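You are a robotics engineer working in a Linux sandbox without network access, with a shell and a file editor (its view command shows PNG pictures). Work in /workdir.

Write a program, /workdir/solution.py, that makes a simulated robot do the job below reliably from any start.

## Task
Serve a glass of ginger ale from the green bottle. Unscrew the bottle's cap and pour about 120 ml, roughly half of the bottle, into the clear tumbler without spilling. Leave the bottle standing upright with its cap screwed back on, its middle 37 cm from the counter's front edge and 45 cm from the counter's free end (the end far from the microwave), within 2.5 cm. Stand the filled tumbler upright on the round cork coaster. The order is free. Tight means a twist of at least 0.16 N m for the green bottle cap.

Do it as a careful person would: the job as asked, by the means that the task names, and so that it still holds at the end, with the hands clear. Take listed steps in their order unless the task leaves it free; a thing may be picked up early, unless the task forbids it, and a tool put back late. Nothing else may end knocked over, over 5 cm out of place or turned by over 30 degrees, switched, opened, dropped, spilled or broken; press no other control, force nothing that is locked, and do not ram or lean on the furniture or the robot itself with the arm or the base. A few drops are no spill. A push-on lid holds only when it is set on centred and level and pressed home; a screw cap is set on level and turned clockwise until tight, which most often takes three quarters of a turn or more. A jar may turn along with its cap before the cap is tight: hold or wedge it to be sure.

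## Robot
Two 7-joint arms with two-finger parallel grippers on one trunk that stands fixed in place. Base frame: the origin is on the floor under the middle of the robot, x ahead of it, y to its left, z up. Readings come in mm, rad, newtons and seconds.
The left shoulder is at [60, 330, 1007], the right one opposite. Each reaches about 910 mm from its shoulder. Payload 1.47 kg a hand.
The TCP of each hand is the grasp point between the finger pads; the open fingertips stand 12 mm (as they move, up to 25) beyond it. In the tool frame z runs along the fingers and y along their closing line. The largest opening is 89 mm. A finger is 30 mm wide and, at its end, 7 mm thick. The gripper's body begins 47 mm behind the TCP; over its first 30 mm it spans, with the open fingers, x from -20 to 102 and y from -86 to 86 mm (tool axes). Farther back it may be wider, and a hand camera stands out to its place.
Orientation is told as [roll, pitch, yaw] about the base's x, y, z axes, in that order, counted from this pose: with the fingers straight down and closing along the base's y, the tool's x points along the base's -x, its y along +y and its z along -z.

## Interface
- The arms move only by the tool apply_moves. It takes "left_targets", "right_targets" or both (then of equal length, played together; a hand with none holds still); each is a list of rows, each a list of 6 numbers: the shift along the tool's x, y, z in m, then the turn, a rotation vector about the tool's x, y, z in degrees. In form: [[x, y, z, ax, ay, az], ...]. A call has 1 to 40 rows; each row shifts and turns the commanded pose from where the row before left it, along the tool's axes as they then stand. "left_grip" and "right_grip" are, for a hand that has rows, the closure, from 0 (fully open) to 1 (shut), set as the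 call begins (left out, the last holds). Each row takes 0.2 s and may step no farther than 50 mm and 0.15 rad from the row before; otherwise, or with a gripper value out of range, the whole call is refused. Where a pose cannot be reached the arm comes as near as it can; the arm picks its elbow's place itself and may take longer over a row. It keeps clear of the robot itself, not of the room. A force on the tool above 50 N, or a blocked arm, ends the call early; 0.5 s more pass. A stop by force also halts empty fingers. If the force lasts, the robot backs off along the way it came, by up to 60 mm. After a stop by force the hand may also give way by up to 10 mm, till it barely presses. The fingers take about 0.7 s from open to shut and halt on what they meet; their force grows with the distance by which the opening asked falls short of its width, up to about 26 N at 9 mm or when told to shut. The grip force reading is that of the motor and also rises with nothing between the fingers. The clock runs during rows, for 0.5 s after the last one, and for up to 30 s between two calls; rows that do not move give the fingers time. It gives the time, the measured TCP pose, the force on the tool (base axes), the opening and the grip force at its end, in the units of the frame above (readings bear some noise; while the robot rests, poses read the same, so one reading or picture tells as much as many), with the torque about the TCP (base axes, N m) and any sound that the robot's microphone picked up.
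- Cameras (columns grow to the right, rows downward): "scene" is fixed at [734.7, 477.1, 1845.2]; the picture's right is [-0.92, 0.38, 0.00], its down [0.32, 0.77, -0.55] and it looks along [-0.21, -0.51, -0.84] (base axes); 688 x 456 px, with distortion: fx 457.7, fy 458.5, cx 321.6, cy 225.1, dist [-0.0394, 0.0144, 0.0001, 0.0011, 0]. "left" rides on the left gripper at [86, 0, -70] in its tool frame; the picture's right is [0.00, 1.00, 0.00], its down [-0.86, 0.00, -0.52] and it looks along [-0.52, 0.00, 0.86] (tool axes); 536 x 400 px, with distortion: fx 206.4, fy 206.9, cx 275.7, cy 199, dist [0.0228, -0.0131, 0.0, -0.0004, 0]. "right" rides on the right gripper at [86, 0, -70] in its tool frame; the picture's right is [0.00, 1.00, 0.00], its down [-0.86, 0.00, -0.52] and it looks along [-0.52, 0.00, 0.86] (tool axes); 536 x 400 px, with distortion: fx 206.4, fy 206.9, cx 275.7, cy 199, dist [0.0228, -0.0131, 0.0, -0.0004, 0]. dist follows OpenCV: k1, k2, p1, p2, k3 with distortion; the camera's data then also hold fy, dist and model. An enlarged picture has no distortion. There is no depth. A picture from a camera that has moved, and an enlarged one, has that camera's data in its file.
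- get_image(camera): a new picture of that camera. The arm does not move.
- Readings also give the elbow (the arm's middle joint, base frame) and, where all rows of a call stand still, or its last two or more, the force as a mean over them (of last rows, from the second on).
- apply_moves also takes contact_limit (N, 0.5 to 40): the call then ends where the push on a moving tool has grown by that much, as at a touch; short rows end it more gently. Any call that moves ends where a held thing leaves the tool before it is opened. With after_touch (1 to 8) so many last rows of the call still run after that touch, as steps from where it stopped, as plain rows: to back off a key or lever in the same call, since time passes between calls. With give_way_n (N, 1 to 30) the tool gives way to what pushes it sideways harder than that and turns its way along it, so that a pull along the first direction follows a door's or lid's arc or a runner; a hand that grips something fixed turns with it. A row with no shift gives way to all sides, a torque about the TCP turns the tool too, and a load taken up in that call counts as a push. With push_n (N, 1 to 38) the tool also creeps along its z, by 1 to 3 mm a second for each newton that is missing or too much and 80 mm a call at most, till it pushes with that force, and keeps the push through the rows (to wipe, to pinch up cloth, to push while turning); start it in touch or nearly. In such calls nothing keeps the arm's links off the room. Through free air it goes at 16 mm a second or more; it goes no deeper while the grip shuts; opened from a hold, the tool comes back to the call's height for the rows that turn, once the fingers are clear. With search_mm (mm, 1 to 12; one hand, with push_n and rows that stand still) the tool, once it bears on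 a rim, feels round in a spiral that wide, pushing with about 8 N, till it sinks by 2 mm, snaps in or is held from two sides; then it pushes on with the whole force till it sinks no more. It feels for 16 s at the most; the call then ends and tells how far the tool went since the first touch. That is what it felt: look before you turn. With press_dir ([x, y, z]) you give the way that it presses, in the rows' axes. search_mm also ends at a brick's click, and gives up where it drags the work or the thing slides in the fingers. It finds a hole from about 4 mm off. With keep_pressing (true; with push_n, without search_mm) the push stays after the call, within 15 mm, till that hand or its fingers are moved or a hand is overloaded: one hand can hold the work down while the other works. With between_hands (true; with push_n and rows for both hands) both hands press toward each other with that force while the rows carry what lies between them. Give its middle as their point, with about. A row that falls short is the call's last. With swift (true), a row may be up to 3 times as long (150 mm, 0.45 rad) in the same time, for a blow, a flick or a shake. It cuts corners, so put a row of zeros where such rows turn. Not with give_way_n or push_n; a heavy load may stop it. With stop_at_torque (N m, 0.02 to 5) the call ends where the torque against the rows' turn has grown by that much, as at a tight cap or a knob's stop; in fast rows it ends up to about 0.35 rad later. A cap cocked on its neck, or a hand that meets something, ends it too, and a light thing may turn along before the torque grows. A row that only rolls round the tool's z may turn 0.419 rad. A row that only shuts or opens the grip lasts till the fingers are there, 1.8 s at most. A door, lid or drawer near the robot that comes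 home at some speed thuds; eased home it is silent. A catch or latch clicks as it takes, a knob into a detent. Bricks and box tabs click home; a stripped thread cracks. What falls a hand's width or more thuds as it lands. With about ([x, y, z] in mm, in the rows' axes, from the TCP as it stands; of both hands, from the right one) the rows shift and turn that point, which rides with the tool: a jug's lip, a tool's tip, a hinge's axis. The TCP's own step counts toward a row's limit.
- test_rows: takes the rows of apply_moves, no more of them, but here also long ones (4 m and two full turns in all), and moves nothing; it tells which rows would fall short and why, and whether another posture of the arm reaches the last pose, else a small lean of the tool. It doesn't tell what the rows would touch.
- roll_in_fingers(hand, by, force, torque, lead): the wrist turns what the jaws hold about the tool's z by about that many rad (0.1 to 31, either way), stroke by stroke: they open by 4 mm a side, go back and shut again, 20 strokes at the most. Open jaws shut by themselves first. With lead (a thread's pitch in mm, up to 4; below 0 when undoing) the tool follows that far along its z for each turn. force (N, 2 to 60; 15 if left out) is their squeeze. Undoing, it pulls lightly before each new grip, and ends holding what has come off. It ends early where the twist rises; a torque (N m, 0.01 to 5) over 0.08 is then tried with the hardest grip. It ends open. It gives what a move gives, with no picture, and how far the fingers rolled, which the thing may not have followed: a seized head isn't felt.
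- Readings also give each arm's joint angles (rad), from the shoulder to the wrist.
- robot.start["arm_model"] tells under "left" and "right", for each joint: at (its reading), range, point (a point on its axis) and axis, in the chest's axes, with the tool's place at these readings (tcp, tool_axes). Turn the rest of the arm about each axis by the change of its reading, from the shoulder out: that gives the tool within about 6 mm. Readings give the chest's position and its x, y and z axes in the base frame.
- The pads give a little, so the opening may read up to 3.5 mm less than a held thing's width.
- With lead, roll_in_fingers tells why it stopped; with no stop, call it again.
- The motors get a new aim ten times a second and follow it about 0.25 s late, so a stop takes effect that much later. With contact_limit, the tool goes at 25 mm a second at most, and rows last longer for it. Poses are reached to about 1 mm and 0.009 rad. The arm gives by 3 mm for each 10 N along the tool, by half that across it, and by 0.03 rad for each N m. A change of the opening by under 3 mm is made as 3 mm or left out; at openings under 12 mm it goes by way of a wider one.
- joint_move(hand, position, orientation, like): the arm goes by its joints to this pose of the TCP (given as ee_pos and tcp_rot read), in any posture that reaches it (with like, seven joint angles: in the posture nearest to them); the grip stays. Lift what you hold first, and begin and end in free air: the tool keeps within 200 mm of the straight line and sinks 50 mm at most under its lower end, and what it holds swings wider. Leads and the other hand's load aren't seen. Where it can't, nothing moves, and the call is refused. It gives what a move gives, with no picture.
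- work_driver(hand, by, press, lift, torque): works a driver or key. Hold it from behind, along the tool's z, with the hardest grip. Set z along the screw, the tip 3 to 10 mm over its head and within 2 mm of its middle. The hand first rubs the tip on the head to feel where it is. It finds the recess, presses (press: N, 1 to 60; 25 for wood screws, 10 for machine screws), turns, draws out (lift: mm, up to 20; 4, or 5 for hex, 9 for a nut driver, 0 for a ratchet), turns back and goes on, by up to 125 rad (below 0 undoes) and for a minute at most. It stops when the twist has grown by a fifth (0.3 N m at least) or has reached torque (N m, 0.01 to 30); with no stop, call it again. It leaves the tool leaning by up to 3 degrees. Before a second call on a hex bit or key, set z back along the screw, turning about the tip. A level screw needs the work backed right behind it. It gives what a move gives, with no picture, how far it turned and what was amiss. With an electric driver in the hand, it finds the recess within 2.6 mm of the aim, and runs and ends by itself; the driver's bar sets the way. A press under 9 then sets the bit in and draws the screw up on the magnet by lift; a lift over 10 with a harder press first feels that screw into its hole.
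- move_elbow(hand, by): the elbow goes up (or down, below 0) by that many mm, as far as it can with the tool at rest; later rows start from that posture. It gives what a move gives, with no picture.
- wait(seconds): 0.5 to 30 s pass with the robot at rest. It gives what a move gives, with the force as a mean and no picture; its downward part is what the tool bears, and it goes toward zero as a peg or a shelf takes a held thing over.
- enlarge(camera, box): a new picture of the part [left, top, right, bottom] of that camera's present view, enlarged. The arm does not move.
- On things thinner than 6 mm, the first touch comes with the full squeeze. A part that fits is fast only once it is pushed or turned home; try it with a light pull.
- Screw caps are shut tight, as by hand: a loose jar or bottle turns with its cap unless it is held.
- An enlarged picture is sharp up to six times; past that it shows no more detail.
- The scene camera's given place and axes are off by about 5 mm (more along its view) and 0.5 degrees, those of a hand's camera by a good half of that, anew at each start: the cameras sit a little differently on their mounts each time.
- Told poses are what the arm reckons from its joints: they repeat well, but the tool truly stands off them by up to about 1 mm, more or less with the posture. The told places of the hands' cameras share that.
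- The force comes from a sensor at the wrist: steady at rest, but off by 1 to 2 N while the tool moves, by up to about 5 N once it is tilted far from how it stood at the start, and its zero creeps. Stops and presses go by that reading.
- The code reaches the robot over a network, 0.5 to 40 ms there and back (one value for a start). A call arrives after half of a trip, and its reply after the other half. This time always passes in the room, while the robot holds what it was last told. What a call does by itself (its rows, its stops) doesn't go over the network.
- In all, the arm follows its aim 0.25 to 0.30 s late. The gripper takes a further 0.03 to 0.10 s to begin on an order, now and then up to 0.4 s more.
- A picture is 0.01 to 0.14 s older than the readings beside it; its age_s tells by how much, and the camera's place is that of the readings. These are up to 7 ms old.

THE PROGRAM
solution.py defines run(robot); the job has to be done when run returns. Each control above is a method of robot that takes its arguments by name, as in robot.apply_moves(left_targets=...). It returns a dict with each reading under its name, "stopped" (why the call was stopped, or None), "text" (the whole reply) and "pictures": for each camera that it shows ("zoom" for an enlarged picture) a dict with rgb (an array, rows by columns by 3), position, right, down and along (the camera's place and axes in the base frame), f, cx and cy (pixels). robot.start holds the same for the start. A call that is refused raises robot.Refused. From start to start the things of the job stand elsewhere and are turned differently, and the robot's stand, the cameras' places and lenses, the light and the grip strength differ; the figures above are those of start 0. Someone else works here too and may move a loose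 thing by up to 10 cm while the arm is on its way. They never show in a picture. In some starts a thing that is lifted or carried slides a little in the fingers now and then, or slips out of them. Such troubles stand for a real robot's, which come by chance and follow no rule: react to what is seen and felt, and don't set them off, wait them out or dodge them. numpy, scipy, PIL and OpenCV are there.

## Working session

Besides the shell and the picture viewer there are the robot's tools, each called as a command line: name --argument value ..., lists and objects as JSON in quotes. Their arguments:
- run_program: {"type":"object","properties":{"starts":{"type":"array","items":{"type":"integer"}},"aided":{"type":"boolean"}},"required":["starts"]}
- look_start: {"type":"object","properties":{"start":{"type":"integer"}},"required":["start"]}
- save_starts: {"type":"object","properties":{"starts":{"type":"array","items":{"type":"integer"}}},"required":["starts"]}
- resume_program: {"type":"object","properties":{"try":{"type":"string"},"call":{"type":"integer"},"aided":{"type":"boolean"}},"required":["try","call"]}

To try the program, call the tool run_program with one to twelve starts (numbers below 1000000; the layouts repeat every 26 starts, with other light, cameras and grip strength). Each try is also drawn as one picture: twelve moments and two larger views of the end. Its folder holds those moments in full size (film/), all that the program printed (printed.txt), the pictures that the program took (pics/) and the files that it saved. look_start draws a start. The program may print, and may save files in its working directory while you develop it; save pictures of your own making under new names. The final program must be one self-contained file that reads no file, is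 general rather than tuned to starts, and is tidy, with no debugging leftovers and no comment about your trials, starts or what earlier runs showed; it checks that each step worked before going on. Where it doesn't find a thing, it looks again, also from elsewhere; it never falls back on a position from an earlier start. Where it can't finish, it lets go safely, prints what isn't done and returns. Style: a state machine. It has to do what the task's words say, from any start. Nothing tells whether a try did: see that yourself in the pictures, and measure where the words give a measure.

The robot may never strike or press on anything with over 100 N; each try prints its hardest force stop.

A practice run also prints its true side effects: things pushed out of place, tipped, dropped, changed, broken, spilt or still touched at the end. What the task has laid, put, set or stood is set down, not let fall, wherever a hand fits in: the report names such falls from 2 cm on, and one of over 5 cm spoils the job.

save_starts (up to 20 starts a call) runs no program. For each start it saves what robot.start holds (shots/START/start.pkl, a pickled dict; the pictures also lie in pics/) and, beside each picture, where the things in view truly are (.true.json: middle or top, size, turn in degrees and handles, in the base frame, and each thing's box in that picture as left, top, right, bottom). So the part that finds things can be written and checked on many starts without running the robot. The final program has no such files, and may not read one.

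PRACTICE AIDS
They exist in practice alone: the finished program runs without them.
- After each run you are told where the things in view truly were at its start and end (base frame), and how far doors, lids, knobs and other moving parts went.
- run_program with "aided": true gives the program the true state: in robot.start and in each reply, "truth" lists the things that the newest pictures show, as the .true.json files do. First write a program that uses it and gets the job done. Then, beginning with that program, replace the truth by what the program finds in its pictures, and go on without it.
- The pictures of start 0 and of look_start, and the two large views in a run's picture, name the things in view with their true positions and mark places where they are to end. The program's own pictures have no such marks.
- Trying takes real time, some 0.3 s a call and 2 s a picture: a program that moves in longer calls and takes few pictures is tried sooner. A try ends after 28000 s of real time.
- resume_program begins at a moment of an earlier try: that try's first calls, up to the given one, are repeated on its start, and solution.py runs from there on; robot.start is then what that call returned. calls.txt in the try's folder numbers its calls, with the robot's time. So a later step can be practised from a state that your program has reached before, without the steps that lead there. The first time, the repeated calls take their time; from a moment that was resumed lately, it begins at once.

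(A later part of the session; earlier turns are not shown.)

```bash
cd /workdir/dev; sed -n 1,420p src/b_vision.py
```

```text
# ---------------------------------------------------------------------------- vision

class View:
    """A picture with its camera.  `mount` corrects the told place: 3 shifts, 3 turns."""

    def __init__(self, camera, picture, mount, solids=()):
        self.camera, self.mount = camera, mount
        self.rgb = np.asarray(picture["rgb"], np.uint8)
        self.focal = np.array([picture["f"], picture.get("fy") or picture["f"]])
        self.middle = np.array([picture["cx"], picture["cy"]])
        self.dist = np.array(picture["dist"] if picture.get("dist") is not None else [0.0] * 5)
        self.told_place = np.array(picture["position"], float)
        axes = np.column_stack([picture["right"], picture["down"], picture["along"]])
        self.told_axes = Rotation.from_matrix(axes).as_matrix()
        self.mask(solids)

    def mask(self, solids):
        """Notes for each pixel how far the view is free of these convex clouds of points."""
        self.free = np.full(self.rgb.shape[:2], 1e5, np.float32)
        solids = [solid[self.rays(solid)[:, 2] > 8] for solid in solids]
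        solids = [(self.rays(solid)[:, 2].min(), solid) for solid in solids if len(solid) > 2]
        for depth, solid in sorted(solids, key=lambda pair: -pair[0]):
            hull = cv2.convexHull(np.clip(self.project(solid), -9999, 9999).astype(np.int32))
            cv2.fillConvexPoly(self.free, hull, float(depth))

    def without(self, solid):
        """The same view, with one more solid taken to be in the way."""
        other = copy.copy(self)
        other.mask([solid])
        other.free = np.minimum(other.free, self.free)
        return other

    def pose(self, mount=None):
        mount = self.mount if mount is None else mount
        return self.told_place + self.told_axes @ mount[:3], self.told_axes @ turn(mount[3:])

    @property
    def place(self):
        return self.pose()[0]

    def rays(self, points):
        """The points in the camera's own axes."""
        place, axes = self.pose()
        return (points - place) @ axes

    def project(self, points):
        local = self.rays(points)
        z = np.maximum(local[..., 2], 1e-3)
        x, y = local[..., 0] / z, local[..., 1] / z
        k1, k2, p1, p2, k3 = self.dist
        r2 = np.minimum(x * x + y * y, 3.0)
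        gain = 1 + r2 * (k1 + r2 * (k2 + r2 * k3))
        bent = np.stack([x * gain + 2 * p1 * x * y + p2 * (r2 + 2 * x * x),
                         y * gain + 2 * p2 * x * y + p1 * (r2 + 2 * y * y)], -1)
        return np.where(local[..., 2:] > 1, bent * self.focal + self.middle, -1e4)

    def sample(self, image, points):
        """The image's values where the points show, and whether they are in clear view."""
        pixels = np.clip(self.project(points), -1e4, 1e4).astype(np.float32)
        grid = pixels.reshape(-1, pixels.shape[-2], 2)
        values = cv2.remap(image, grid, None, cv2.INTER_LINEAR, borderMode=cv2.BORDER_REPLICATE)
        shape = pixels.shape[:-1]
        free = cv2.remap(self.free, grid, None, cv2.INTER_NEAREST).reshape(shape)
        return values.reshape(shape + image.shape[2:]), free > np.abs(self.rays(points)[..., 2])

    def shows(self, points):
        """The share of the points that are in clear view."""
        return self.sample(self.free, np.atleast_2d(points))[1].mean()

    def pixel_mm(self, point):
        return max(self.rays(point)[2], 1.0) / self.focal[0]

    def grey(self):
        return np.log(self.rgb.astype(np.float32).mean(2) + 12)

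    def green(self):
        """1 on green things, 0 on the rest."""
        r, g, b = np.moveaxis(self.rgb.astype(np.float32), 2, 0)
        return np.clip(((g - np.maximum(r, b)) / (g + 20) - 0.05) / 0.2, 0, 1)

    def glow(self):
        """How bright a green it is: the cap and its ring stand out from the clear plastic."""
        r, g, b = np.moveaxis(self.rgb.astype(np.float32), 2, 0)
        return np.maximum(g - np.maximum(r, b), 0) / 60

    def cork(self):
        """1 on cork, 0 on the counter."""
        r, g, b = np.moveaxis(blur(self.rgb.astype(np.float32), 0.8), 2, 0)
        return np.clip((np.minimum(2 * (g - b), 2 * r - g - b) / (r + 40) - 0.15) / 0.2, 0, 1)


def plan_grid(low, high, step, z):
    """Points of a level grid: x grows with the row, y with the column."""
    x, y = np.meshgrid(np.arange(low[0], high[0], step), np.arange(low[1], high[1], step),
                       indexing="ij")
    return np.stack([x, y, np.full_like(x, z)], -1).astype(np.float32)


def blur(image, sigma):
    return cv2.GaussianBlur(np.asarray(image, np.float32), (0, 0), sigma)


def peak_offset(a, b, c):
    """Where the parabola through three values at -1, 0 and 1 has its top."""
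    return 0.5 * (a - c) / min(a - 2 * b + c, -1e-9)


def top_of(score):
    return np.unravel_index(np.argmax(score), score.shape)


def peaks_of(score, count):
    peaks = np.argwhere(score == ndimage.maximum_filter(score, 15))
    return peaks[np.argsort(-score[tuple(peaks.T)])[:count]]


SURVEY_LOW, SURVEY_HIGH = np.array([200.0, -1000.0]), np.array([1100.0, 800.0])
MAP_STEP = 3.0


def texture_maps(views, z, step):
    """The views laid flat on the level z, with only their fine texture left."""
    grid = plan_grid(SURVEY_LOW, SURVEY_HIGH, step, z)
    maps = []
    for view in views:
        flat, seen = view.sample(blur(view.grey, 0.6), grid)
        maps.append((blur(flat, 1.6 / step) - blur(flat, 7.0 / step), seen))
    return grid, maps


def calibrate(views, mounts):
    """Fits the cameras' mounts and the counter's height so that its texture agrees in all views."""
    step, half, reach, level = 2.0, 14, 10, COUNTER_HEIGHT
    names = sorted(mounts)
    prior = np.concatenate([[3.5, 3.5, 8.0] + [0.006] * 3 if name == "scene" else
                            [2.0, 2.0, 4.0] + [0.0035] * 3 for name in names] + [[0.5]])
    grid, maps = texture_maps(views, level, step)
    edge = half + reach
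    whole = [ndimage.minimum_filter(seen, 2 * half + 9, mode="constant") for _, seen in maps]
    ends = [[] for _ in views]
    count = 0
    for a, b in itertools.combinations(range(len(views)), 2):
        for i, j in np.argwhere((whole[a] & whole[b])[edge:-edge:26, edge:-edge:26]) * 26 + edge:
            fit = cv2.matchTemplate(maps[b][0][i - edge:i + edge + 1, j - edge:j + edge + 1],
                                    maps[a][0][i - half:i + half + 1, j - half:j + half + 1],
                                    cv2.TM_CCOEFF_NORMED)
            u, v = top_of(fit)
            if fit[u, v] > 0.7 and 0 < min(u, v) and max(u, v) < 2 * reach:
                shift = np.array([u - reach + peak_offset(*fit[u - 1:u + 2, v]),
                                  v - reach + peak_offset(*fit[u, v - 1:v + 2]), 0.0])
                ends[a].append((count, 1, *grid[i, j]))
                ends[b].append((count, -1, *(grid[i, j] + step * shift)))
                count += 1
    if count < 60:
        raise Trouble("the counter's top does not show well enough in the pictures")
    sights = [(view, e[:, 0].astype(int), e[:, 1:2], view.rays(e[:, 2:]))
              for view, e in zip(views, map(np.array, ends)) if len(e)]

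    def misfit(scaled):
        x = scaled * prior
        gaps = np.zeros((count, 2))
        for view, index, sign, rays in sights:
            k = 6 * names.index(view.camera)
            place, axes = view.pose(x[k:k + 6])
            along = rays @ axes.T
            gaps[index] += sign * (place + along * (level + x[-1] - place[2]) / along[:, 2:])[:, :2]
        gaps /= (1 + (gaps ** 2).sum(1, keepdims=True) / 1.5 ** 2) ** 0.25
        return np.concatenate([gaps.ravel() / 2.5, scaled])

    found = least_squares(misfit, np.zeros(len(prior)), max_nfev=12).x * prior
    for k, name in enumerate(names):
        mounts[name][:] = found[6 * k:6 * k + 6]
    return level + found[-1]


def bare_top(views, z):
    """For each view, how well another one bears out its texture on the level z (-1: unseen)."""
    grid, maps = texture_maps(views, z, MAP_STEP)
    flats = [np.tanh(flat / 0.06) for flat, _ in maps]
    window = 8.0 / MAP_STEP
    power = [np.sqrt(blur(flat * flat, window)) + 0.02 for flat in flats]
    seen = [ndimage.minimum_filter(shown, 7) for _, shown in maps]
    agreement = np.full((len(views),) + grid.shape[:2], -1.0, np.float32)
    for a, b in itertools.combinations(range(len(views)), 2):
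        if norm(views[a].place - views[b].place) > 120:
            match = blur(flats[a] * flats[b], window) / (power[a] * power[b])
            match = np.where(seen[a] & seen[b], np.maximum(match, 0), -1)
            agreement[[a, b]] = np.maximum(agreement[[a, b]], match)
    return grid, agreement


def find_clutter(views, grid, agreement, corner):
    """The spots of the counter where something stands in front of its top in all views."""
    on_top = ((grid[..., :2] > corner[:2] + 8).all(-1)
              & (grid[..., 0] < corner[0] + COUNTER_DEPTH - 10))
    hidden, count = 0.3, 0.3
    for view, agrees in zip(views, agreement):
        eye = view.place
        for h in (5.0, 30.0, 55.0, 80.0):
            behind = eye + (grid + h * UP - eye) * (eye[2] - corner[2]) / (eye[2] - corner[2] - h)
            cells = np.moveaxis((behind[..., :2] - SURVEY_LOW) / MAP_STEP, -1, 0)
            value = ndimage.map_coordinates(np.where(on_top, agrees, -1), cells, order=0, cval=-1)
            hidden, count = hidden + ((value >= 0) & (value < 0.68)), count + (value >= 0)
    return ndimage.binary_opening((hidden > 0.72 * count) & on_top, np.ones((5, 5)))


def find_corner(views, grid, agreement):
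    """The corner between the counter's front edge and its free end."""
    near = grid[:, 0, 0] < 850
    best = agreement.max(0)
    votes = np.where(best >= 0, np.clip(best - 0.5, -0.2, 0.2), 0)[near]
    beyond = votes[::-1, ::-1].cumsum(0).cumsum(1)[::-1, ::-1]
    corner = grid[top_of(beyond)].astype(float)
    offsets = np.arange(-30.0, 31.0)
    for axis, length in ((0, 1000.0), (1, 550.0)):
        across, along = np.eye(3)[axis], np.eye(3)[1 - axis]
        band = (corner + offsets[:, None, None] * across
                + np.arange(30.0, length, 2.0)[:, None] * along)
        profile = np.zeros(len(offsets) - 4)
        for view in views:
            colours, seen = view.sample(np.log(view.rgb.astype(np.float32) + 12), band)
            seen = seen.all(0)
            if view.place[axis] > corner[axis] + 40 and seen.sum() > 40:
                steps = (colours[4:] - colours[:-4])[:, seen]
                runs = np.array_split(steps, seen.sum() // 30, 1)
                profile += sum(norm(run.mean(1)) for run in runs)
        if not profile.any() or profile.max() < 2 * np.median(profile):
            raise Trouble("an edge of the counter does not show")
        corner[axis] += offsets[2 + np.argmax(profile)]
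    return corner


def best_offset(score, reach, finest, axes=np.eye(3)[:2]):
    """The shift along these axes that scores best, sought from coarse to fine, and its score."""
    found, count = np.zeros(3), 21 if len(axes) < 3 else 11
    while True:
        ticks = np.linspace(-reach, reach, count)
        shifts = found + np.array(list(itertools.product(ticks, repeat=len(axes)))) @ axes
        step = ticks[1] - ticks[0]
        scores = score(shifts, step)
        found = shifts[np.argmax(scores)]
        if step <= finest:
            return found, scores.max()
        reach, count = 1.5 * step, 9


def edge_score(views, channel, outline, foot, slack=0.5):
    """Scores shifts of a thing by the step of a channel across its outline in the views.

    outline(eye) gives points and outward normals for an eye that stands so from the foot,
    true to within slack.
    """
    parts = [(view, *outline(view.place - foot)) for view in views]

    def score(shifts, step):
        total, count = 0.0, 0.0
        for view, points, normals in parts:
            pixel = view.pixel_mm(foot + points.mean(0))
            width = max(step, 1.2 * pixel, slack)
            image = blur(getattr(view, channel), max(0.5, 0.6 * width / pixel))
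            places = foot + shifts[:, None] + points
            inner, seen = view.sample(image, places - width * normals)
            outer, also = view.sample(image, places + width * normals)
            weight = (seen & also)[len(shifts) // 2] / (1 + pixel)
            total, count = total + (inner - outer) @ weight, count + weight.sum()
        return total / max(count, 5.0)
    return score


def disc_outline(radius, height):
    return lambda eye: (circle(radius) + height * UP, circle(1.0))


def ring_outline(eye):
    """The near side of the ring round the open neck; its far side shows only through the neck."""
    angles = np.linspace(-100, 100, 41)
    out = heading(bearing(eye) + angles)
    return RING_R * out + np.where(np.abs(angles) > 85, RING_TOP, RING_LOW)[:, None] * UP, out


def silhouette(eye, parts):
    """The outline of a thing that is made up of convex clouds of points."""
    along = unit(parts[0].mean(0) - eye)
    right = unit(np.cross(along, UP + 1e-3 * heading(30.0)))
    plane = np.array([right, np.cross(along, right)])

    def flat(points):
        return (1000 * (points - eye) @ plane.T / ((points - eye) @ along)[:, None]).astype(np.float32)

    hulls = [cloud[cv2.convexHull(flat(cloud), returnPoints=False)[:, 0]] for cloud in parts]
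    points, normals = [], []
    for corners in hulls:
        loop = np.vstack([corners, corners[:1]])
        way = np.concatenate([[0], np.cumsum(norm(np.diff(loop, axis=0)))])
        rim = np.column_stack([np.interp(np.arange(0, way[-1], 2.0), way, v) for v in loop.T])
        out = unit(np.cross(np.roll(rim, -1, 0) - np.roll(rim, 1, 0), rim - eye))
        others = [flat(other) for other in hulls if other is not corners]
        keep = [all(cv2.pointPolygonTest(other, spot.tolist(), False) < 0 for other in others)
                for spot in flat(rim + 2 * out)]
        points.append(rim[keep])
        normals.append(out[keep])
    return np.vstack(points), np.vstack(normals)


def lathed(profile):
    return np.vstack([circle(r) + h * UP for h, r in profile])


def bottle_outline(eye, capped=True, lowest=-1.0):
    """The bottle's silhouette from a height up."""
    points, normals = silhouette(eye, [lathed(BOTTLE_BODY),
                                       lathed(BOTTLE_CAP if capped else BOTTLE_NECK)])
    return points[points[:, 2] > lowest], normals[points[:, 2] > lowest]


def cap_middle(axis):
    """Where the middle of the loose cap is from its foot, when its top faces along axis."""
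    return (CAP_R + (CAP_H / 2 - CAP_R) * np.abs(axis[..., 2:])) * UP


def on_cap(axis, points):
    """Points given round the cap's middle with z towards its top, as they lie from its foot."""
    across = heading(bearing(axis) + 90)
    return cap_middle(axis) + points @ np.array([np.cross(across, axis), across, axis])


def cap_outline(eye, axis):
    return silhouette(eye, [on_cap(axis, lathed(((-CAP_H / 2, CAP_R), (CAP_H / 2, CAP_R - 0.5))))])


def rim_score(views, foot):
    """Scores shifts of the tumbler by the thin dark line of its rim, with the same on both sides."""
    rim = foot + TUMBLER_H * UP + circle(RIM_R, 72)

    def score(shifts, step):
        total, count = 0.0, 0.0
        for view in views:
            pixel = view.pixel_mm(rim.mean(0))
            across = unit(np.cross(np.cross(UP, circle(1.0, 72)), rim - view.place))
            across *= max(2.3, 1.6 * pixel, 1.3 * step)
            image = blur(view.grey, max(0.4, 0.5 * step / pixel, 0.5 / pixel))
            (inner, _), (line, seen), (outer, _) = (
                view.sample(image, rim + shifts[:, None] + k * across) for k in (-1, 0, 1))
            dip = 0.25 * np.minimum(inner, outer) + 0.375 * (inner + outer) - line
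            cork = [view.sample(view.cork, rim + shifts[:, None] + k * across)[0] for k in (-2, 2)]
            alike = (np.abs(cork[0] - cork[1]) < 0.4) * np.exp(-((inner - outer) / 0.4) ** 2)
            weight = seen * alike / (0.5 + pixel)
            total, count = total + (np.tanh(dip / 0.15) * weight).sum(1), count + weight.sum(1)
        return total / (count + 12.0)
    return score


def vote(views, grid, channel):
    """The mean of a channel over the views that show each spot, and how many do."""
    samples = [view.sample(getattr(view, channel), grid) for view in views]
    count = sum(seen.astype(np.float32) for _, seen in samples)
    return sum(values * seen for values, seen in samples) / (count + 0.2)


def spot_bottle(views, low, high, z):
    """The likeliest feet for the bottle within these bounds, some way apart."""
    grid, feet = plan_grid(low, high, 3.0, z), []
    score = sum(blur(vote(views, grid + h * UP, "green"), 3.0) ** 2 * (1 if 0 < h < CAP_TOP else -0.5)
                for h in (-50, 8, 20, 85, 100, 125, 145, 180))
    while len(feet) < 4 and score.max() > 0:
        feet.append(grid[top_of(score)].astype(float))
        score[norm(grid - feet[-1]) < 50] = 0
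    return feet or [at((low + high) / 2, z)]


def spot_coaster(views, low, high, z):
    grid = plan_grid(low - 90, high + 90, 3.0, z + COASTER_H)
    away = norm(plan_grid((-69, -69), (70, 70), 3.0, 0.0))
    inside, around = away < COASTER_R - 3, (away > COASTER_R + 4) & (away < COASTER_R + 19)
    kernel = inside / inside.sum() - around / around.sum()
    score = cv2.filter2D(vote(views, grid, "cork"), -1, kernel)[30:-30, 30:-30]
    return [grid[30:-30, 30:-30][top_of(score)] - COASTER_H * UP]


def spot_cap(views, low, high, z):
    """The likeliest feet for the loose cap: small patches of bright green."""
    grid = plan_grid(low - 30, high + 30, 2.0, z + 10)
    glow = np.minimum(vote(views, grid, "glow"), 1)
    score = (blur(glow, 4.0) - blur(glow, 14.0))[15:-15, 15:-15]
    return [grid[i + 15, j + 15] - 10 * UP for i, j in peaks_of(score, 3)]


def spot_tumbler(views, low, high, z):
    """The likeliest feet for the tumbler: where thin dark lines run round a circle."""
    step, rim = 1.5, 32
    grid = plan_grid(low - rim * step, high + rim * step, step, z + TUMBLER_H)
    lines, count = np.zeros((4,) + grid.shape[:2], np.float32), 0.0
    for view in views:
        flat, seen = view.sample(view.grey, grid)
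        weight = ndimage.minimum_filter(seen, 5) / (0.5 + view.rays(grid)[..., 2].clip(100)
                                                    / view.focal[0]).astype(np.float32)
        for k, (di, dj) in enumerate(((2, 0), (2, 2), (0, 2), (-2, 2))):
            one, other = np.roll(flat, (di, dj), (0, 1)), np.roll(flat, (-di, -dj), (0, 1))
            lines[k] += weight * np.tanh(((one + other) / 2 - flat) / 0.1)
        count = count + weight
    offsets = plan_grid((-rim * step,) * 2, (rim * step + 1,) * 2, step, 0.0)
    ring = np.exp(-0.5 * ((norm(offsets) - RIM_R) / 1.2) ** 2)
    octant = np.round(np.arctan2(offsets[..., 1], offsets[..., 0]) / (np.pi / 4)) % 4
    score = sum(cv2.filter2D(lines[k] / np.sqrt(count + 0.3), -1, ring * (octant == k))
                for k in range(4))[rim:-rim, rim:-rim]
    return [grid[i + rim, j + rim] - TUMBLER_H * UP for i, j in peaks_of(score, 3)]


def fit_cap(views, foot, step):
    """The cap's foot, score and axis, trying it flat and on its side at bearings a step apart."""
    fits = []
    for axis in [UP, *heading(np.arange(0.0, 180.0, step))]:
        score = edge_score(views, "green", functools.partial(cap_outline, axis=axis), foot, 0.6)
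        fits.append((*best_offset(score, 15, 0.3), axis))
```

```bash
cd /workdir/dev; sed -n 420,510p src/b_vision.py; cat src/d_gauge.py
```

```text
        fits.append((*best_offset(score, 15, 0.3), axis))
    shift, score, axis = max(fits, key=lambda fit: fit[1])
    return foot + shift, score, axis


def find_thing(name, views, low, high, z, capped=True):
    """Likely feet of a thing between two corners on the level z, the best first.

    Each comes with a score, which is 1 or more where the thing plainly shows.
    """
    if name == "cap":
        fits = [(foot, fit[0] - foot, fit[1], 0.45) for foot in spot_cap(views, low, high, z)
                for fit in [fit_cap(views, foot, 30.0)]]
    elif name == "bottle":
        outline = functools.partial(bottle_outline, capped=capped)
        fits = [(foot, *best_offset(edge_score(views, "green", outline, foot, 1.5), 40, 0.3), 0.35)
                for foot in spot_bottle(views, low, high, z)]
    elif name == "coaster":
        outline = disc_outline(COASTER_R, COASTER_H / 2)
        fits = [(foot, *best_offset(edge_score(views, "cork", outline, foot), 10, 0.3), 0.2)
                for foot in spot_coaster(views, low, high, z)]
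    else:
        fits = [(foot, *best_offset(rim_score(views, foot), 5, 0.3), 0.3)
                for foot in spot_tumbler(views, low, high, z) + [at((low + high) / 2, z)]]
    return sorted(((foot + shift, score / enough) for foot, shift, score, enough in fits),
                  key=lambda fit: -fit[1])


def liquid_level(view, foot):
    """The height of the drink in the standing bottle, if it shows over the label; else None.

    The level is a smooth line where the wall gets lighter at once, not by degrees as in a
    reflection.  The label's top, where it gets darker, serves as the mark to measure from.
    """
    step, angles = 0.25, np.linspace(-50, 50, 61)
    heights = np.arange(LABEL_TOP - 14, LABEL_TOP + 42, step)[:, None, None]
    around = heading(bearing(view.place - foot) + angles)
    wall = foot + heights * UP + np.interp(heights, *BOTTLE_BODY.T) * around
    grey = ndimage.uniform_filter(view.sample(blur(view.grey, 0.8), wall)[0], (2, 5))
    under, rise, over = grey[4:-8] - grey[:-12], grey[7:-5] - grey[4:-8], grey[12:] - grey[7:-5]
    sharp = rise - 2 * np.maximum(under, 0) - 2 * np.maximum(over, 0)
    rows, lighter, darker = np.arange(16, len(rise) - 16)[:, None], -np.inf, np.inf
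    for slope, bow in itertools.product(np.arange(-8, 9), np.arange(-16, 25, 2)):
        curve = slope * np.sin(np.radians(angles)) + bow * (1 - np.cos(np.radians(angles)))
        line = rows + np.round(curve).astype(int)
        lighter = np.maximum(lighter, np.percentile(np.take_along_axis(sharp, line, 0), 25, 1))
        darker = np.minimum(darker, np.percentile(np.take_along_axis(rise, line, 0), 80, 1))
    label = np.argmin(darker[:64])
    level = label + 12 + np.argmax(lighter[label + 12:])
    plain = darker[label] < -0.2 and lighter[level] > 0.025
    return LABEL_TOP + step * (level - label) if plain else None


def neck_shift(view, foot):
    """How far the open bottle's neck shows off its place, for a near eye, and the fit's score."""
    view.green = cv2.morphologyEx(view.green, cv2.MORPH_CLOSE, np.ones((15, 15)))
    outline = functools.partial(bottle_outline, capped=False, lowest=95.0)
    scale, shift = np.diag([0.4, 1.0, 1.0]), np.zeros(3)
    for reach, axes in ((36, scale[::2]), (6, scale)):
        score = edge_score([view], "green", outline, foot + shift, 1.0)
        more, best = best_offset(score, reach, 0.4, axes)
        shift = shift + more
    return shift, best


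def cap_attitude(view, foot, guess):
    """The loose cap's foot and the way its top faces, from a near picture.

    The end that faces the eye is even if it is the top; if neither end shows, the guess decides.
    """
    foot, _, axis = fit_cap([view], foot, 5.0)
    facing = unit(view.place - foot) @ axis
    if abs(facing) < 0.4:
        return foot, axis if axis @ guess >= 0 else -axis
    axis = axis * np.sign(facing)
    return foot, axis if unevenness(view, foot, axis) < HOLLOW else -axis


HOLLOW = 0.05


def unevenness(view, foot, axis):
    face = plan_grid((-12.0, -12.0), (12.1, 12.1), 0.5, CAP_H / 2)
    grey = view.sample(view.grey, foot + on_cap(axis, face))[0]
    return (blur(grey, 1.0) - blur(grey, 5.0))[norm(face[..., :2]) < 11].std()


# ---------------------------------------------------------------------------- the drink

# What the bottle holds (ml): standing, up to a level (mm); and at rest at a tilt (degrees).
FILLED = np.array([(91, 195), (105, 225), (110, 233), (120, 245), (130, 252), (149, 259)], float)
HOLDS = np.array([(45, 260), (56, 250), (64, 239), (68, 230), (72, 215), (76, 192), (80, 158),
                  (84, 120), (88, 82), (92, 47), (96, 19), (100, 5)], float)
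DRAIN_S, ML_PER_N = 2.7, 100.0
EMPTY_N = {"bottle": 0.15, "tumbler": 2.6}

# How much may stand over the lip: no more for a calm stream, no less for one that won't dribble.
MOST_HEAD_ML, LEAST_HEAD_ML = 55.0, 18.0


class Gauge:
    """Reckons how much has left the bottle, for each amount that it may have held at first.

    What stands over the lip drains off at a rate in step with it.  The level that was seen, and
    the weight lost while the bottle rests at a tilt, tell which amount to believe in.
    """

    def __init__(self):
        self.first = np.arange(130.0, 260.0)
        self.left = self.first.copy()
        self.prior = np.ones(len(self.first))
        self.level = None
        self.rests = []
        self.clock, self.tilt = 0.0, 0.0

    def see(self, level):
        self.level = level
        if level is not None:
            self.prior = 1 + 100 * np.exp(-((self.first - np.interp(level, *FILLED.T)) / 6) ** 2)

    def run(self, clock, tilt):
        """Lets the drink run till this time, while the bottle turns evenly to this tilt."""
        count = 20
        share = 1 - np.exp(-max(clock - self.clock, 0) / count / DRAIN_S)
        for angle in np.linspace(self.tilt, tilt, count):
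            self.left -= share * np.maximum(self.left - np.interp(angle, *HOLDS.T), 0)
        self.clock, self.tilt = max(clock, self.clock), tilt

    def turn(self, start, end, tilt):
        """Notes a move of the wrist; it changes the zero of the weighing."""
        self.run(start, self.tilt)
        self.run(end, tilt)
        self.rests.append([])

    def weigh(self, clock, newtons):
        self.run(clock, self.tilt)
        self.rests[-1].append(newtons * ML_PER_N - self.left)

    def mean(self, amounts):
        misfit = sum(len(rest) * np.var(rest, 0) for rest in self.rests if rest) / 4.5 ** 2
        return np.average(amounts, weights=self.prior * np.exp((np.min(misfit) - misfit) / 2))

    @property
    def poured(self):
        return self.mean(self.first - self.left)

    def weight(self, name):
        drink = self.poured if name == "tumbler" else self.mean(self.left)
        return EMPTY_N[name] + drink / ML_PER_N

    def next_tilt(self):
        left = self.mean(self.left)
        doubt = np.sqrt(self.mean((self.left - left) ** 2))
        head = min(MOST_HEAD_ML - doubt, PORTION_ML - self.poured + LEAST_HEAD_ML)
        return np.interp(head - left, -HOLDS[:, 1], HOLDS[:, 0])

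    def full_at(self):
        """The time at which the portion is out, if the tilt stays."""
        head = self.mean(np.maximum(self.left - np.interp(self.tilt, *HOLDS.T), 0))
        owed = max(PORTION_ML - self.poured, 0)
        return self.clock - DRAIN_S * np.log(1 - owed / head) if owed < head else np.inf
```

```bash
cd /workdir/dev; cat src/c_plan.py
```

```text
# ---------------------------------------------------------------------------- planning

Grip = collections.namedtuple("Grip", "height pitch width cost")
Leg = collections.namedtuple("Leg", "place axes width without load", defaults=(OPENING, (), 0.0))

HOLDER, CAPPER = "right", "left"
BODY_GRIP = Grip(61.0, 5.0, 52.0, 0.0)
GRIPS = {"bottle": [BODY_GRIP] + [Grip(155.0, pitch, 30.0, 6.0) for pitch in (25.0, 45.0, 65.0)],
         "tumbler": [Grip(74.0, pitch, 78.5, abs(pitch - 50) / 30) for pitch in (30, 50, 70, 88)]}
SIZES = {"bottle": (BOTTLE_R, CAP_TOP), "tumbler": (TUMBLER_R, TUMBLER_H),
         "cap": (CAP_R + 2, 2 * CAP_R)}
CAP_GRIP_H, CAP_OPENING, CAP_LOOK_H, CAP_CARRY_H = 165.0, 46.0, 210.0, 165.0
STANDOFF, LIFT, FREE_H, CLUTTER_H = 80.0, 26.0, 225.0, 190.0
WRIST_REACH = 635.0

# Where the loose cap's middle lies in the tool, with the fingers straight down and slanting;
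# and the pitches at which it is picked up and laid down: unlike ones give it a quarter turn.
STRAIGHT_PINCH, SLANT_PINCH = (0.0, 0.0, CAP_GRIP_H - CAP_TOP + CAP_H / 2), (-9.0, 0.0, 23.2)
CAP_PITCHES = ((90.0, 90.0), (30.0, 30.0), (30.0, 120.0), (120.0, 30.0))

# Postures to start from; mirrored poses of the two arms have the same joint angles.
SEEDS = np.array([[0.5, -0.05, -0.25, 1.45, 0.0, 1.74, 0.25],
                  [-0.4, 0.55, 0.1, 1.8, 1.65, 1.4, -2.35],
                  [-0.8, 0.75, 0.7, 1.7, 1.2, 1.4, -1.9],
                  [0.9, 0.55, -0.1, 1.8, -1.65, 1.4, 2.35]])

# The way of the bottle's lip: tilt, distance short of the tumbler's middle, height over its rim.
LIP_WAY = np.array([(0, 100, 83), (22, 64, 82), (45, 24, 62), (60, 19, 39), (80, 15, 23),
                    (95, 13, 17), (115, 11, 17)], float)


class Arm:
    """One arm's kinematics, for stacks of postures."""

    def __init__(self, model, chest_place, chest_axes):
        chest = np.array(chest_axes, float)
        self.zero = np.array(model["at"])
        self.low, self.high = np.array(model["range"]).T
        self.pivots = np.array(model["point"]) @ chest + chest_place
        self.hinges = unit(np.array(model["axis"]) @ chest)
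        self.tcp = np.array(model["tcp"]) @ chest + chest_place
        self.axes = Rotation.from_matrix((np.array(model["tool_axes"]) @ chest).T).as_matrix()
        self.shoulder = self.pivots[1]

    def forward(self, q):
        """The tool's place and axes, and each joint's pivot and hinge."""
        axes, shift = np.tile(np.eye(3), (len(q), 1, 1)), np.zeros((len(q), 3))
        pivots, hinges = [], []
        for angle, pivot, hinge in zip((q - self.zero).T, self.pivots, self.hinges):
            pivots.append(axes @ pivot + shift)
            hinges.append(axes @ hinge)
            axes = axes @ turn(angle[:, None] * hinge)
            shift = pivots[-1] - axes @ pivot
        return axes @ self.tcp + shift, axes @ self.axes, np.stack(pivots, 1), np.stack(hinges, 1)

    def solve(self, q, place, axes, rounds):
        """Postures that reach the poses with the least change, and by how many mm they miss."""
        for k in range(rounds + 1):
            tcp, tool, pivots, hinges = self.forward(q)
            error = np.hstack([(place - tcp) / 300, turn_of(axes @ tool.transpose(0, 2, 1))])
            if k == rounds:
                return q, 300 * norm(error)
            rates = np.concatenate([np.cross(hinges, tcp[:, None] - pivots) / 300, hinges], 2)
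            gram = rates.transpose(0, 2, 1) @ rates + 5e-4 * np.eye(6)
            change = (rates @ np.linalg.solve(gram, error[..., None]))[..., 0]
            change /= np.maximum(np.abs(change).max(1, keepdims=True) / 0.4, 1)
            q = np.clip(q + change, self.low, self.high)

    def balls(self, q):
        """Middles of the balls that hold the arm's links; their radii are BALL_RADII."""
        tcp, tool, pivots, hinges = self.forward(q)
        elbow, wrist = pivots[:, 3], pivots[:, 4]
        forearm = unit(hinges[:, 4] * ((wrist - elbow) * hinges[:, 4]).sum(1, keepdims=True))
        middles = [(self.shoulder + elbow) / 2, elbow, elbow - 80 * hinges[:, 3]]
        middles += [wrist - back * forearm - aside * hinges[:, 3]
                    for back, aside in ((285, 82), (215, 50), (215, 0), (145, 0), (75, 0))]
        middles += [wrist + aside * hinges[:, 5] for aside in (-55, 55)]
        middles += [tcp + tool @ point for point in ((0, 0, -255), (0, 0, -210), (0, 0, -165),
                                                     (0, 0, -110), (89, 0, -81), (0, 0, -35))]
        return np.stack(middles, 1)


BALL_RADII = np.array([60, 65, 55, 55, 50, 50, 48, 48, 48, 48, 45, 45, 45, 62, 30, 65], float)
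WRIST, LINKS = 8, 13


@functools.lru_cache(maxsize=None)
def hand_points(width):
    return np.vstack([box_points(low, high, 45.0) for low, high in hand_boxes(width)])


class World:
    """The counter, the clutter on it, and where the things of the job stand."""

    def __init__(self, corner, clutter, feet):
        self.corner, self.top, self.feet = corner, corner[2], feet
        self.cap_axis = UP
        self.goal = corner + (PLACE_FROM_FRONT, PLACE_FROM_END, 0)
        grid = plan_grid(SURVEY_LOW, SURVEY_HIGH, MAP_STEP, self.top)
        for foot in feet.values():
            clutter = clutter & (norm((grid - foot)[..., :2]) > 75)
        self.to_clutter = np.maximum(ndimage.distance_transform_edt(~clutter) * MAP_STEP - 22, 0)

    def inside(self, points):
        """How far inside the counter's front edge and free end."""
        return (points[..., :2] - self.corner[:2]).min(-1)

    def clearance(self, points, without=()):
        """Distance from points to the wall, the clutter and the things."""
        height = points[..., 2] - self.top
        cells = np.clip((points[..., :2] - SURVEY_LOW) / MAP_STEP + 0.5, 0,
                        np.array(self.to_clutter.shape) - 1).astype(int)
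        gap = np.hypot(self.to_clutter[cells[..., 0], cells[..., 1]],
                       np.maximum(height - CLUTTER_H, 0))
        gap = np.minimum(gap, self.corner[0] + COUNTER_DEPTH - points[..., 0])
        for name, (radius, tall) in SIZES.items():
            if name in self.feet and name not in without:
                away = points - self.feet[name]
                gap = np.minimum(gap, np.hypot(np.maximum(norm(away[..., :2]) - radius, 0),
                                               np.maximum(away[..., 2] - tall, 0)))
        return gap

    def above(self, points):
        """Distance from points to the counter."""
        return np.hypot(np.minimum(self.inside(points), 0), np.maximum(points[..., 2] - self.top, 0))

    def room(self, points, without=()):
        """The radius that is free round spots of the counter."""
        spots = points * (1, 1, 0) + self.top * UP
        return np.minimum(self.clearance(spots, without), self.inside(spots))

    def free_spots(self, name, low, high, step):
        """Spots of the bare counter where this thing could stand."""
        spots = plan_grid(low, high, step, self.top).reshape(-1, 3).astype(float)
        radius = SIZES[name][0]
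        return spots[(self.room(spots, (name,)) > radius + 45)
                     & (norm(spots - self.feet["coaster"]) > radius + COASTER_R + 15)]

    def supposing(self, **feet):
        """The world with things at other feet, or (None) gone."""
        other = copy.copy(self)
        other.feet = {name: foot for name, foot in {**self.feet, **feet}.items() if foot is not None}
        return other


def strain(value, least, easy):
    """A cost that grows as value sinks from easy to least, and is endless below that."""
    return np.where(value < least, np.inf, np.maximum((easy - value) / (easy - least), 0) ** 2)


def posture_cost(arm, q, world, others, leg):
    """How awkward postures are: near a joint's end, the arm's full reach, or anything else."""
    tcp, tool, pivots, _ = arm.forward(q)
    balls = arm.balls(q)
    points = tcp[:, None] + hand_points(leg.width) @ tool.transpose(0, 2, 1)
    links = np.minimum(world.clearance(balls, leg.without), world.above(balls)) - BALL_RADII
    costs = [3 * strain(np.minimum(q - arm.low, arm.high - q).min(1), 0.1, 0.45),
             3 * strain(WRIST_REACH - norm(pivots[:, 4] - arm.shoulder), 0, 50),
             4 * strain(links[:, :WRIST].min(1), 15, 55),
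             4 * strain(links[:, WRIST:LINKS].min(1), 6, 35),
             4 * strain(world.clearance(points, leg.without).min(1), 7, 45),
             strain(world.above(points).min(1), 6, 12),
             3 * strain((norm(balls[:, :, None] - others) - BALL_RADII
                         - BALL_RADII[:, None]).min((1, 2)), 5, 60),
             3 * strain((norm(balls[:, WRIST:, None] - balls[:, None, :2]) - BALL_RADII[WRIST:, None]
                         - BALL_RADII[:2]).min((1, 2)), 10, 60),
             3 * strain(norm((balls[:, WRIST:] - arm.shoulder)[..., :2]).min(1), 150, 220)]
    if leg.load:
        costs.append(4 * strain(world.room(tcp, leg.without) - leg.load, 0, 45))
    if leg.load and "tumbler" not in leg.without:
        costs.append(4.0 * (norm((tcp - world.feet["coaster"])[:, :2]) < COASTER_R + leg.load))
    return sum(costs)


def rehearse(arm, q, cost, legs, world, others):
    """Follows the legs from a stack of postures as the arm would.  Gives end postures and costs."""
    q, cost = q.copy(), cost + np.zeros(len(q))
    for leg in legs:
        live = np.flatnonzero(np.isfinite(cost))
        if not len(live):
            break
        place, axes, _, _ = arm.forward(q[live])
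        shift = np.broadcast_to(leg.place, (len(q), 3))[live] - place
        swing = turn_of(np.broadcast_to(leg.axes, (len(q), 3, 3))[live] @ axes.transpose(0, 2, 1))
        count = int(max(norm(shift).max() / 35, norm(swing).max() / 0.2)) + 1
        worst = np.zeros(len(live))
        for share in np.linspace(0, 1, count + 1)[1:]:
            k = np.flatnonzero(np.isfinite(worst))
            if not len(k):
                break
            moved, miss = arm.solve(q[live[k]], place[k] + share * shift[k],
                                    turn(share * swing[k]) @ axes[k], 2)
            jump = np.abs(moved - q[live[k]]).max(1)
            worst[k] = np.maximum(worst[k], posture_cost(arm, moved, world, others, leg)
                                  + strain(-miss, -3, -2) + 3 * strain(-jump, -0.6, -0.3))
            q[live[k]] = moved
        cost[live] += worst
    return q, cost


def enter(arm, seeds, leg, world, others):
    """Postures in which the arm stands at a leg's end, and their costs."""
    q, miss = arm.solve(seeds, leg.place, leg.axes, 18)
    return q, posture_cost(arm, q, world, others, leg) + strain(-miss, -2, -1)


def choices(**options):
    """Every combination of the options, as arrays of equal length."""
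    picks = np.array(list(itertools.product(*(range(len(v)) for v in options.values()))))
    picks = picks.reshape(-1, len(options)).T
    return types.SimpleNamespace(**{name: np.asarray(values, float)[pick]
                                    for (name, values), pick in zip(options.items(), picks)})


def reach_legs(world, name, foot, grip, yaw):
    """From free air down to the place before a thing, and on to the grip."""
    axes, grasp = aim(yaw, grip.pitch), foot + grip.height * UP
    ready = grasp - STANDOFF * axes[..., 2]
    entry = ready + np.maximum(world.top + FREE_H - ready[..., 2:], 0) * UP
    return [Leg(entry, axes), Leg(ready, axes), Leg(grasp, axes, OPENING, (name,))]


def carry_legs(name, grip, stops):
    """Lifted, past stops of (foot, yaw), and down at the last."""
    level = np.maximum(stops[0][0][..., 2:], stops[-1][0][..., 2:]) + LIFT
    places = [foot * (1, 1, 0) + level * UP for foot, _ in stops] + [stops[-1][0]]
    yaws = [yaw for _, yaw in stops] + [stops[-1][1]]
    return [Leg(place + grip.height * UP, aim(yaw, grip.pitch), grip.width, (name,), SIZES[name][0])
            for place, yaw in zip(places, yaws)]


def pour_leg(tumbler, yaw, tilt, slid=(0.0, 0.0)):
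    """The holder's pose with the bottle tilted over the tumbler.

    slid is how far the mouth lies off its place in the upright grip: ahead, and up.
    """
    ahead = heading(yaw)
    toward = np.cross(ahead, UP)
    offset = slid[0] * ahead + (slid[1] + MOUTH_H - BODY_GRIP.height) * UP + MOUTH_R * toward
    short, over = (np.interp(tilt, LIP_WAY[:, 0], column) for column in LIP_WAY.T[1:])
    tip = turn(np.radians(tilt) * ahead)
    lip = tumbler - short * toward + (TUMBLER_H + over) * UP
    return Leg(lip - np.einsum("...ij,...j->...i", tip, offset), tip @ aim(yaw, BODY_GRIP.pitch),
               BODY_GRIP.width, ("bottle", "tumbler"))


def pour_legs(tumbler, yaw):
    beside = pour_leg(tumbler, yaw, 0)._replace(without=("bottle",), load=BOTTLE_R)
    return [beside] + [pour_leg(tumbler, yaw, tilt) for tilt in (22, 45, 60, 80, 102)]


def holder_legs(world, foot, first, yaw=None):
    """The holder's way to the bottle, and on through a pour at this yaw if there is one."""
    legs = [leg._replace(without=("bottle",))
            for leg in reach_legs(world, "bottle", foot, BODY_GRIP, first)]
    if yaw is not None:
        legs += carry_legs("bottle", BODY_GRIP, [(foot, first)])[:1]
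        legs += pour_legs(world.feet["tumbler"], yaw)
    return legs


def neck_leg(foot, height, yaw):
    return Leg(foot + height * UP, aim(yaw, 90.0), CAP_OPENING, ("bottle",))


def pinch_leg(foot, axis, yaw, pitch, over=0.0):
    """The pose that has the loose cap between the fingertips, or one so far over it."""
    axes, pinch = aim(yaw, pitch), STRAIGHT_PINCH if pitch == 90 else SLANT_PINCH
    return Leg(foot + cap_middle(axis) + np.multiply.outer(over, UP) - axes @ pinch, axes, CAP_OPENING)


class Planner:
    """Plans by rehearsing many ways at once.  The arm that does not work waits, parked."""

    def __init__(self, arms):
        self.arms = arms
        self.parked = {hand: self.posture(hand, (350, 520, 1215), 30, 90) for hand in HANDS}
        self.others = {hand: arms[OTHER[hand]].balls(self.parked[OTHER[hand]][None])[0]
                       for hand in HANDS}

    def posture(self, hand, place, yaw, pitch):
        """A plain posture for a pose given for the left hand, and mirrored for the right."""
        place = np.multiply(place, (1, SIDE[hand], 1))
        return self.arms[hand].solve(SEEDS[:1], place, aim(SIDE[hand] * yaw, pitch), 40)[0][0]

    def swing_cost(self, world, hand, start, end, others=None):
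        """The cost of going from one posture to another by the joints."""
        arm, share = self.arms[hand], np.linspace(0, 1, 25)[1:, None]
        q = start + share * (end - start)
        tcp = arm.forward(np.vstack([start, q]))[0]
        astray = norm(tcp[1:] - tcp[0] - share * (tcp[-1] - tcp[0])).max()
        sinks = min(tcp[0, 2], tcp[-1, 2]) - tcp[:, 2].min()
        cost = posture_cost(arm, q, world, self.others[hand] if others is None else others,
                            Leg(None, None)).max()
        return cost + strain(-astray, -190, -140) + strain(-sinks, -45, -25)

    def pick(self, world, hand, postures, costs):
        """The cheapest way that the arm can swing into from where it is parked."""
        order = np.argsort(costs)[:12]
        totals = [costs[k] + self.swing_cost(world, hand, self.parked[hand], postures[k])
                  if np.isfinite(costs[k]) else np.inf for k in order]
        return order[np.argmin(totals)], min(totals)

    def transfer(self, world, name, target, hands=HANDS, grips=None):
        """The best way for one hand to stand a thing at the target, or None."""
        foot, best = world.feet[name], None
        aside = np.cross(UP, unit((target - foot) * (1, 1, 0) + (1e-6, 0, 0)))
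        after = world.supposing(**{name: target})
        for bends in ([0.0], [-220.0, -150.0, -90.0, 90.0, 150.0, 220.0]):
            for grip, hand in itertools.product(grips or GRIPS[name], hands):
                if best and best.cost < grip.cost + 1:
                    continue
                arm, others = self.arms[hand], self.others[hand]
                slants = -SIDE[hand] * (np.arange(20, 120, 15) if grip is BODY_GRIP
                                        else np.arange(-60, 61, 30))
                c = choices(seed=SEEDS, first=slants, last=slants, bend=bends)
                first = bearing(foot - arm.shoulder) + c.first
                last = bearing(target - arm.shoulder) + c.last
                via = (foot + target) / 2 + c.bend[:, None] * aside
                stops = [(foot, first), (via, (first + last) / 2), (target, last)]
                legs = reach_legs(world, name, foot, grip, first) + carry_legs(name, grip, stops)
                q, cost = enter(arm, c.seed, legs[0], world, others)
                end, cost = rehearse(arm, q, cost, legs[1:], world, others)
                entry, ready, _ = reach_legs(world, name, target, grip, last)
                _, cost = rehearse(arm, end, cost, [ready._replace(without=(name,)), entry],
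                                   after, others)
                cost += grip.cost + np.abs(first - last) / 90 + np.abs(c.bend) / 100
                k, total = self.pick(world, hand, q, cost)
                if total < (best.cost if best else np.inf):
                    best = types.SimpleNamespace(hand=hand, grip=grip, first=first[k], last=last[k],
                                                 via=via[k], posture=q[k], cost=total)
            if best and best.cost < 12:
                break
        return best

    def pourings(self, world, sites):
        """The yaws of the holder, and what pouring so would cost at each site of the tumbler."""
        arm, others, yaws = self.arms[HOLDER], self.others[HOLDER], np.arange(12.0, 135, 12)
        c = choices(seed=SEEDS[1:3], site=sites, yaw=yaws)
        legs = [leg._replace(without=("bottle", "tumbler")) for leg in pour_legs(c.site, c.yaw)]
        q, cost = enter(arm, c.seed, legs[0], world, others)
        cost = rehearse(arm, q, cost, legs[1:], world, others)[1]
        return yaws, cost.reshape(2, len(sites), len(yaws)).min(0)

    def serving(self, world, pouring=True):
        """Where the bottle is opened or shut, how it is held and how it is poured, or None."""
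        holder, capper, others = self.arms[HOLDER], self.arms[CAPPER], self.others[HOLDER]
        world, yaws = world.supposing(cap=None), [75.0]
        if pouring:
            yaws, (cost,) = self.pourings(world, [world.feet["tumbler"]])
            yaws = [yaws[k] for k in np.argsort(cost)[:4] if np.isfinite(cost[k])]
        if not yaws:
            return None

        stations = np.vstack([world.feet["bottle"],
                              world.free_spots("bottle", (430, -240), (640, 330), 30)])
        legs = [neck_leg(stations, h, bearing(stations - capper.shoulder))
                for h in (FREE_H + 10, CAP_GRIP_H)]
        capping, merit = rehearse(capper, np.tile(self.parked[CAPPER], (len(stations), 1)), 0.0,
                                  legs, world, self.others[CAPPER])
        near = pour_leg(world.feet["tumbler"], yaws[0], 0).place if pouring else stations[0]
        merit += norm(stations - near) / 100 + 3 * strain(world.inside(stations), 0, 150)
        merit[1:] += 8
        picks = [k for k in np.argsort(merit)[:30] if np.isfinite(merit[k])]
        if not picks:
            return None

        c = choices(seed=SEEDS[1:3], pick=picks, slant=np.arange(25, 105, 15), yaw=yaws)
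        pick = c.pick.astype(int)
        foot = stations[pick]
        first = bearing(foot - holder.shoulder) + c.slant
        legs = holder_legs(world, foot, first, c.yaw if pouring else None)
        q, cost = enter(holder, c.seed, legs[0], world, others)
        held, cost = rehearse(holder, q, cost + merit[pick] + np.abs(first - c.yaw) / 60, legs[1:3],
                              world, others)
        apart = norm(holder.balls(held)[:, :, None] - capper.balls(capping[pick])[:, None, :LINKS])
        cost += 3 * strain((apart - BALL_RADII[:, None] - BALL_RADII[:LINKS]).min((1, 2)), 20, 80)
        cost = rehearse(holder, held, cost, legs[3:], world, others)[1]
        k, total = self.pick(world, HOLDER, q, cost)
        if not np.isfinite(total):
            return None
        return types.SimpleNamespace(hand=HOLDER, grip=BODY_GRIP, station=foot[k], first=first[k],
                                     yaw=c.yaw[k] if pouring else None, posture=q[k], held=held[k],
                                     capping=capping[pick[k]], cost=total)

    def sites(self, world):
        """Places to fill the tumbler at, the best first."""
        free = world.free_spots("tumbler", (540, -20), (690, 260), 70)
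        free = free[norm(free - world.feet["bottle"]) > 130]
        cost = self.pourings(world, free)[1].min(1) + norm(free - (580, 120, world.top)) / 100
        offers = [(world.feet["tumbler"], 0.5), (world.feet["coaster"] + COASTER_H * UP, 0.0)]
        rated = []
        for site, extra in offers + [(free[k], 3.0) for k in np.argsort(cost)[:2]]:
            serving = self.serving(world.supposing(tumbler=site))
            if serving:
                rated.append((serving.cost + extra, site))
        return [site for _, site in sorted(rated, key=lambda pair: pair[0])]

    def resting(self, world, serving, spots=None):
        """The best spot for the cap to wait on while the holder has the bottle, or None.

        The way between the neck and the spot passes over neither the holder nor the tumbler.
        """
        holder, capper, foot = self.arms[HOLDER], self.arms[CAPPER], serving.station
        world = world.supposing(bottle=foot, cap=None)
        if spots is None:
            spots = world.free_spots("cap", foot[:2] - 285, foot[:2] + 300, 30)
        away = spots - foot
        way = foot + np.linspace(0.2, 1, 12)[:, None, None] * away
        merit = (norm(away) / 50 + 3 * strain(world.inside(spots), 20, 140)
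                 + strain(norm(way - world.feet["tumbler"]).min(0), 60, 110)
                 + strain(unit(away + 1e-6) @ heading(serving.first), -0.4, 0.2))
        picks = [k for k in np.argsort(merit)[:50] if np.isfinite(merit[k])]
        if not picks:
            return None
        c = choices(pick=picks, slant=np.arange(-135, 136, 45), swing=(-90, 90))
        pick = c.pick.astype(int)
        spot, yaw = spots[pick], bearing(foot - capper.shoulder) + c.slant
        across = pinch_leg(spot, UP, yaw, 90.0, CAP_CARRY_H)._replace(without=("bottle",))
        q, cost = rehearse(capper, np.tile(serving.capping, (len(pick), 1)), merit[pick], [across],
                           world, self.others[CAPPER])
        cost += (np.abs(c.slant) + np.abs(c.slant + c.swing)) / 200
        legs = [pinch_leg(spot, UP, turned, 90.0, 12.0) for turned in (yaw, yaw + c.swing)]
        cost = rehearse(capper, q, cost, legs, world, holder.balls(serving.held[None])[0])[1]
        legs = holder_legs(world, foot, serving.first, serving.yaw)
        order = np.argsort(cost)
        tries = [k for k in order[np.sort(np.unique(pick[order], return_index=True)[1])][:8]
                 if np.isfinite(cost[k])]
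        totals = [rehearse(holder, serving.posture[None], cost[k], legs, world.supposing(cap=spot[k]),
                           self.others[HOLDER])[1][0] for k in tries]
        if not np.isfinite(totals).any():
            return None
        k = tries[np.argmin(totals)]
        return types.SimpleNamespace(spot=spot[k], yaw=yaw[k], swing=c.swing[k], cost=min(totals))

    def righting(self, world, target):
        """The best way for one hand to bring the cap nearer to lying top up at the target, or None."""
        foot, axis, best = world.feet["cap"], world.cap_axis, None
        world, lying = world.supposing(cap=None), abs(axis[2]) < 0.5
        yaws = bearing(axis) + np.arange(0, 360, 180 if lying else 30)
        spots = np.vstack([target, world.free_spots("cap", (470, -200), (700, 450), 70)])
        for hand, (first, last) in itertools.product(HANDS, CAP_PITCHES[:None if lying else -1]):
            arm, others, c = self.arms[hand], self.others[hand], choices(seed=SEEDS, yaw=yaws)
            entry, near = (pinch_leg(foot, axis, c.yaw, first, over) for over in (FREE_H - 25, 15.0))
            start, cost = enter(arm, c.seed, entry, world, others)
            q, cost = rehearse(arm, start, cost, [near], world, others)
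            picks = [k for k in np.argsort(cost)[:5] if np.isfinite(cost[k])]
            if not picks:
                continue
            d = choices(pick=picks, spot=spots, swing=(-90, -45, 0, 45, 90), over=(LIFT, 180.0))
            pick = d.pick.astype(int)
            yaw = c.yaw[pick]
            after = aim(yaw + d.swing, last) @ aim(yaw, first).transpose(0, 2, 1) @ axis
            cost = (cost[pick] + 15 * (1 - after[:, 2]) + norm(d.spot - target) / 40 + d.over / 30
                    + np.abs(d.swing) / 90 + 3 * strain(world.inside(d.spot), 20, 140))
            cost[np.argsort(cost)[250:]] = np.inf
            legs = [pinch_leg(foot, axis, yaw, first, d.over)]
            legs += [pinch_leg(d.spot, after, yaw + d.swing, last, over)
                     for over in (d.over, 15.0, FREE_H - 25)]
            k, total = self.pick(world, hand, start[pick],
                                 rehearse(arm, q[pick], cost, legs, world, others)[1])
            if total < (best.cost if best else np.inf):
                best = types.SimpleNamespace(hand=hand, posture=start[pick[k]], yaw=yaw[k], first=first,
                                             last=last, swing=d.swing[k], over=d.over[k],
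                                             spot=d.spot[k], after=after[k], cost=total)
        return best
```

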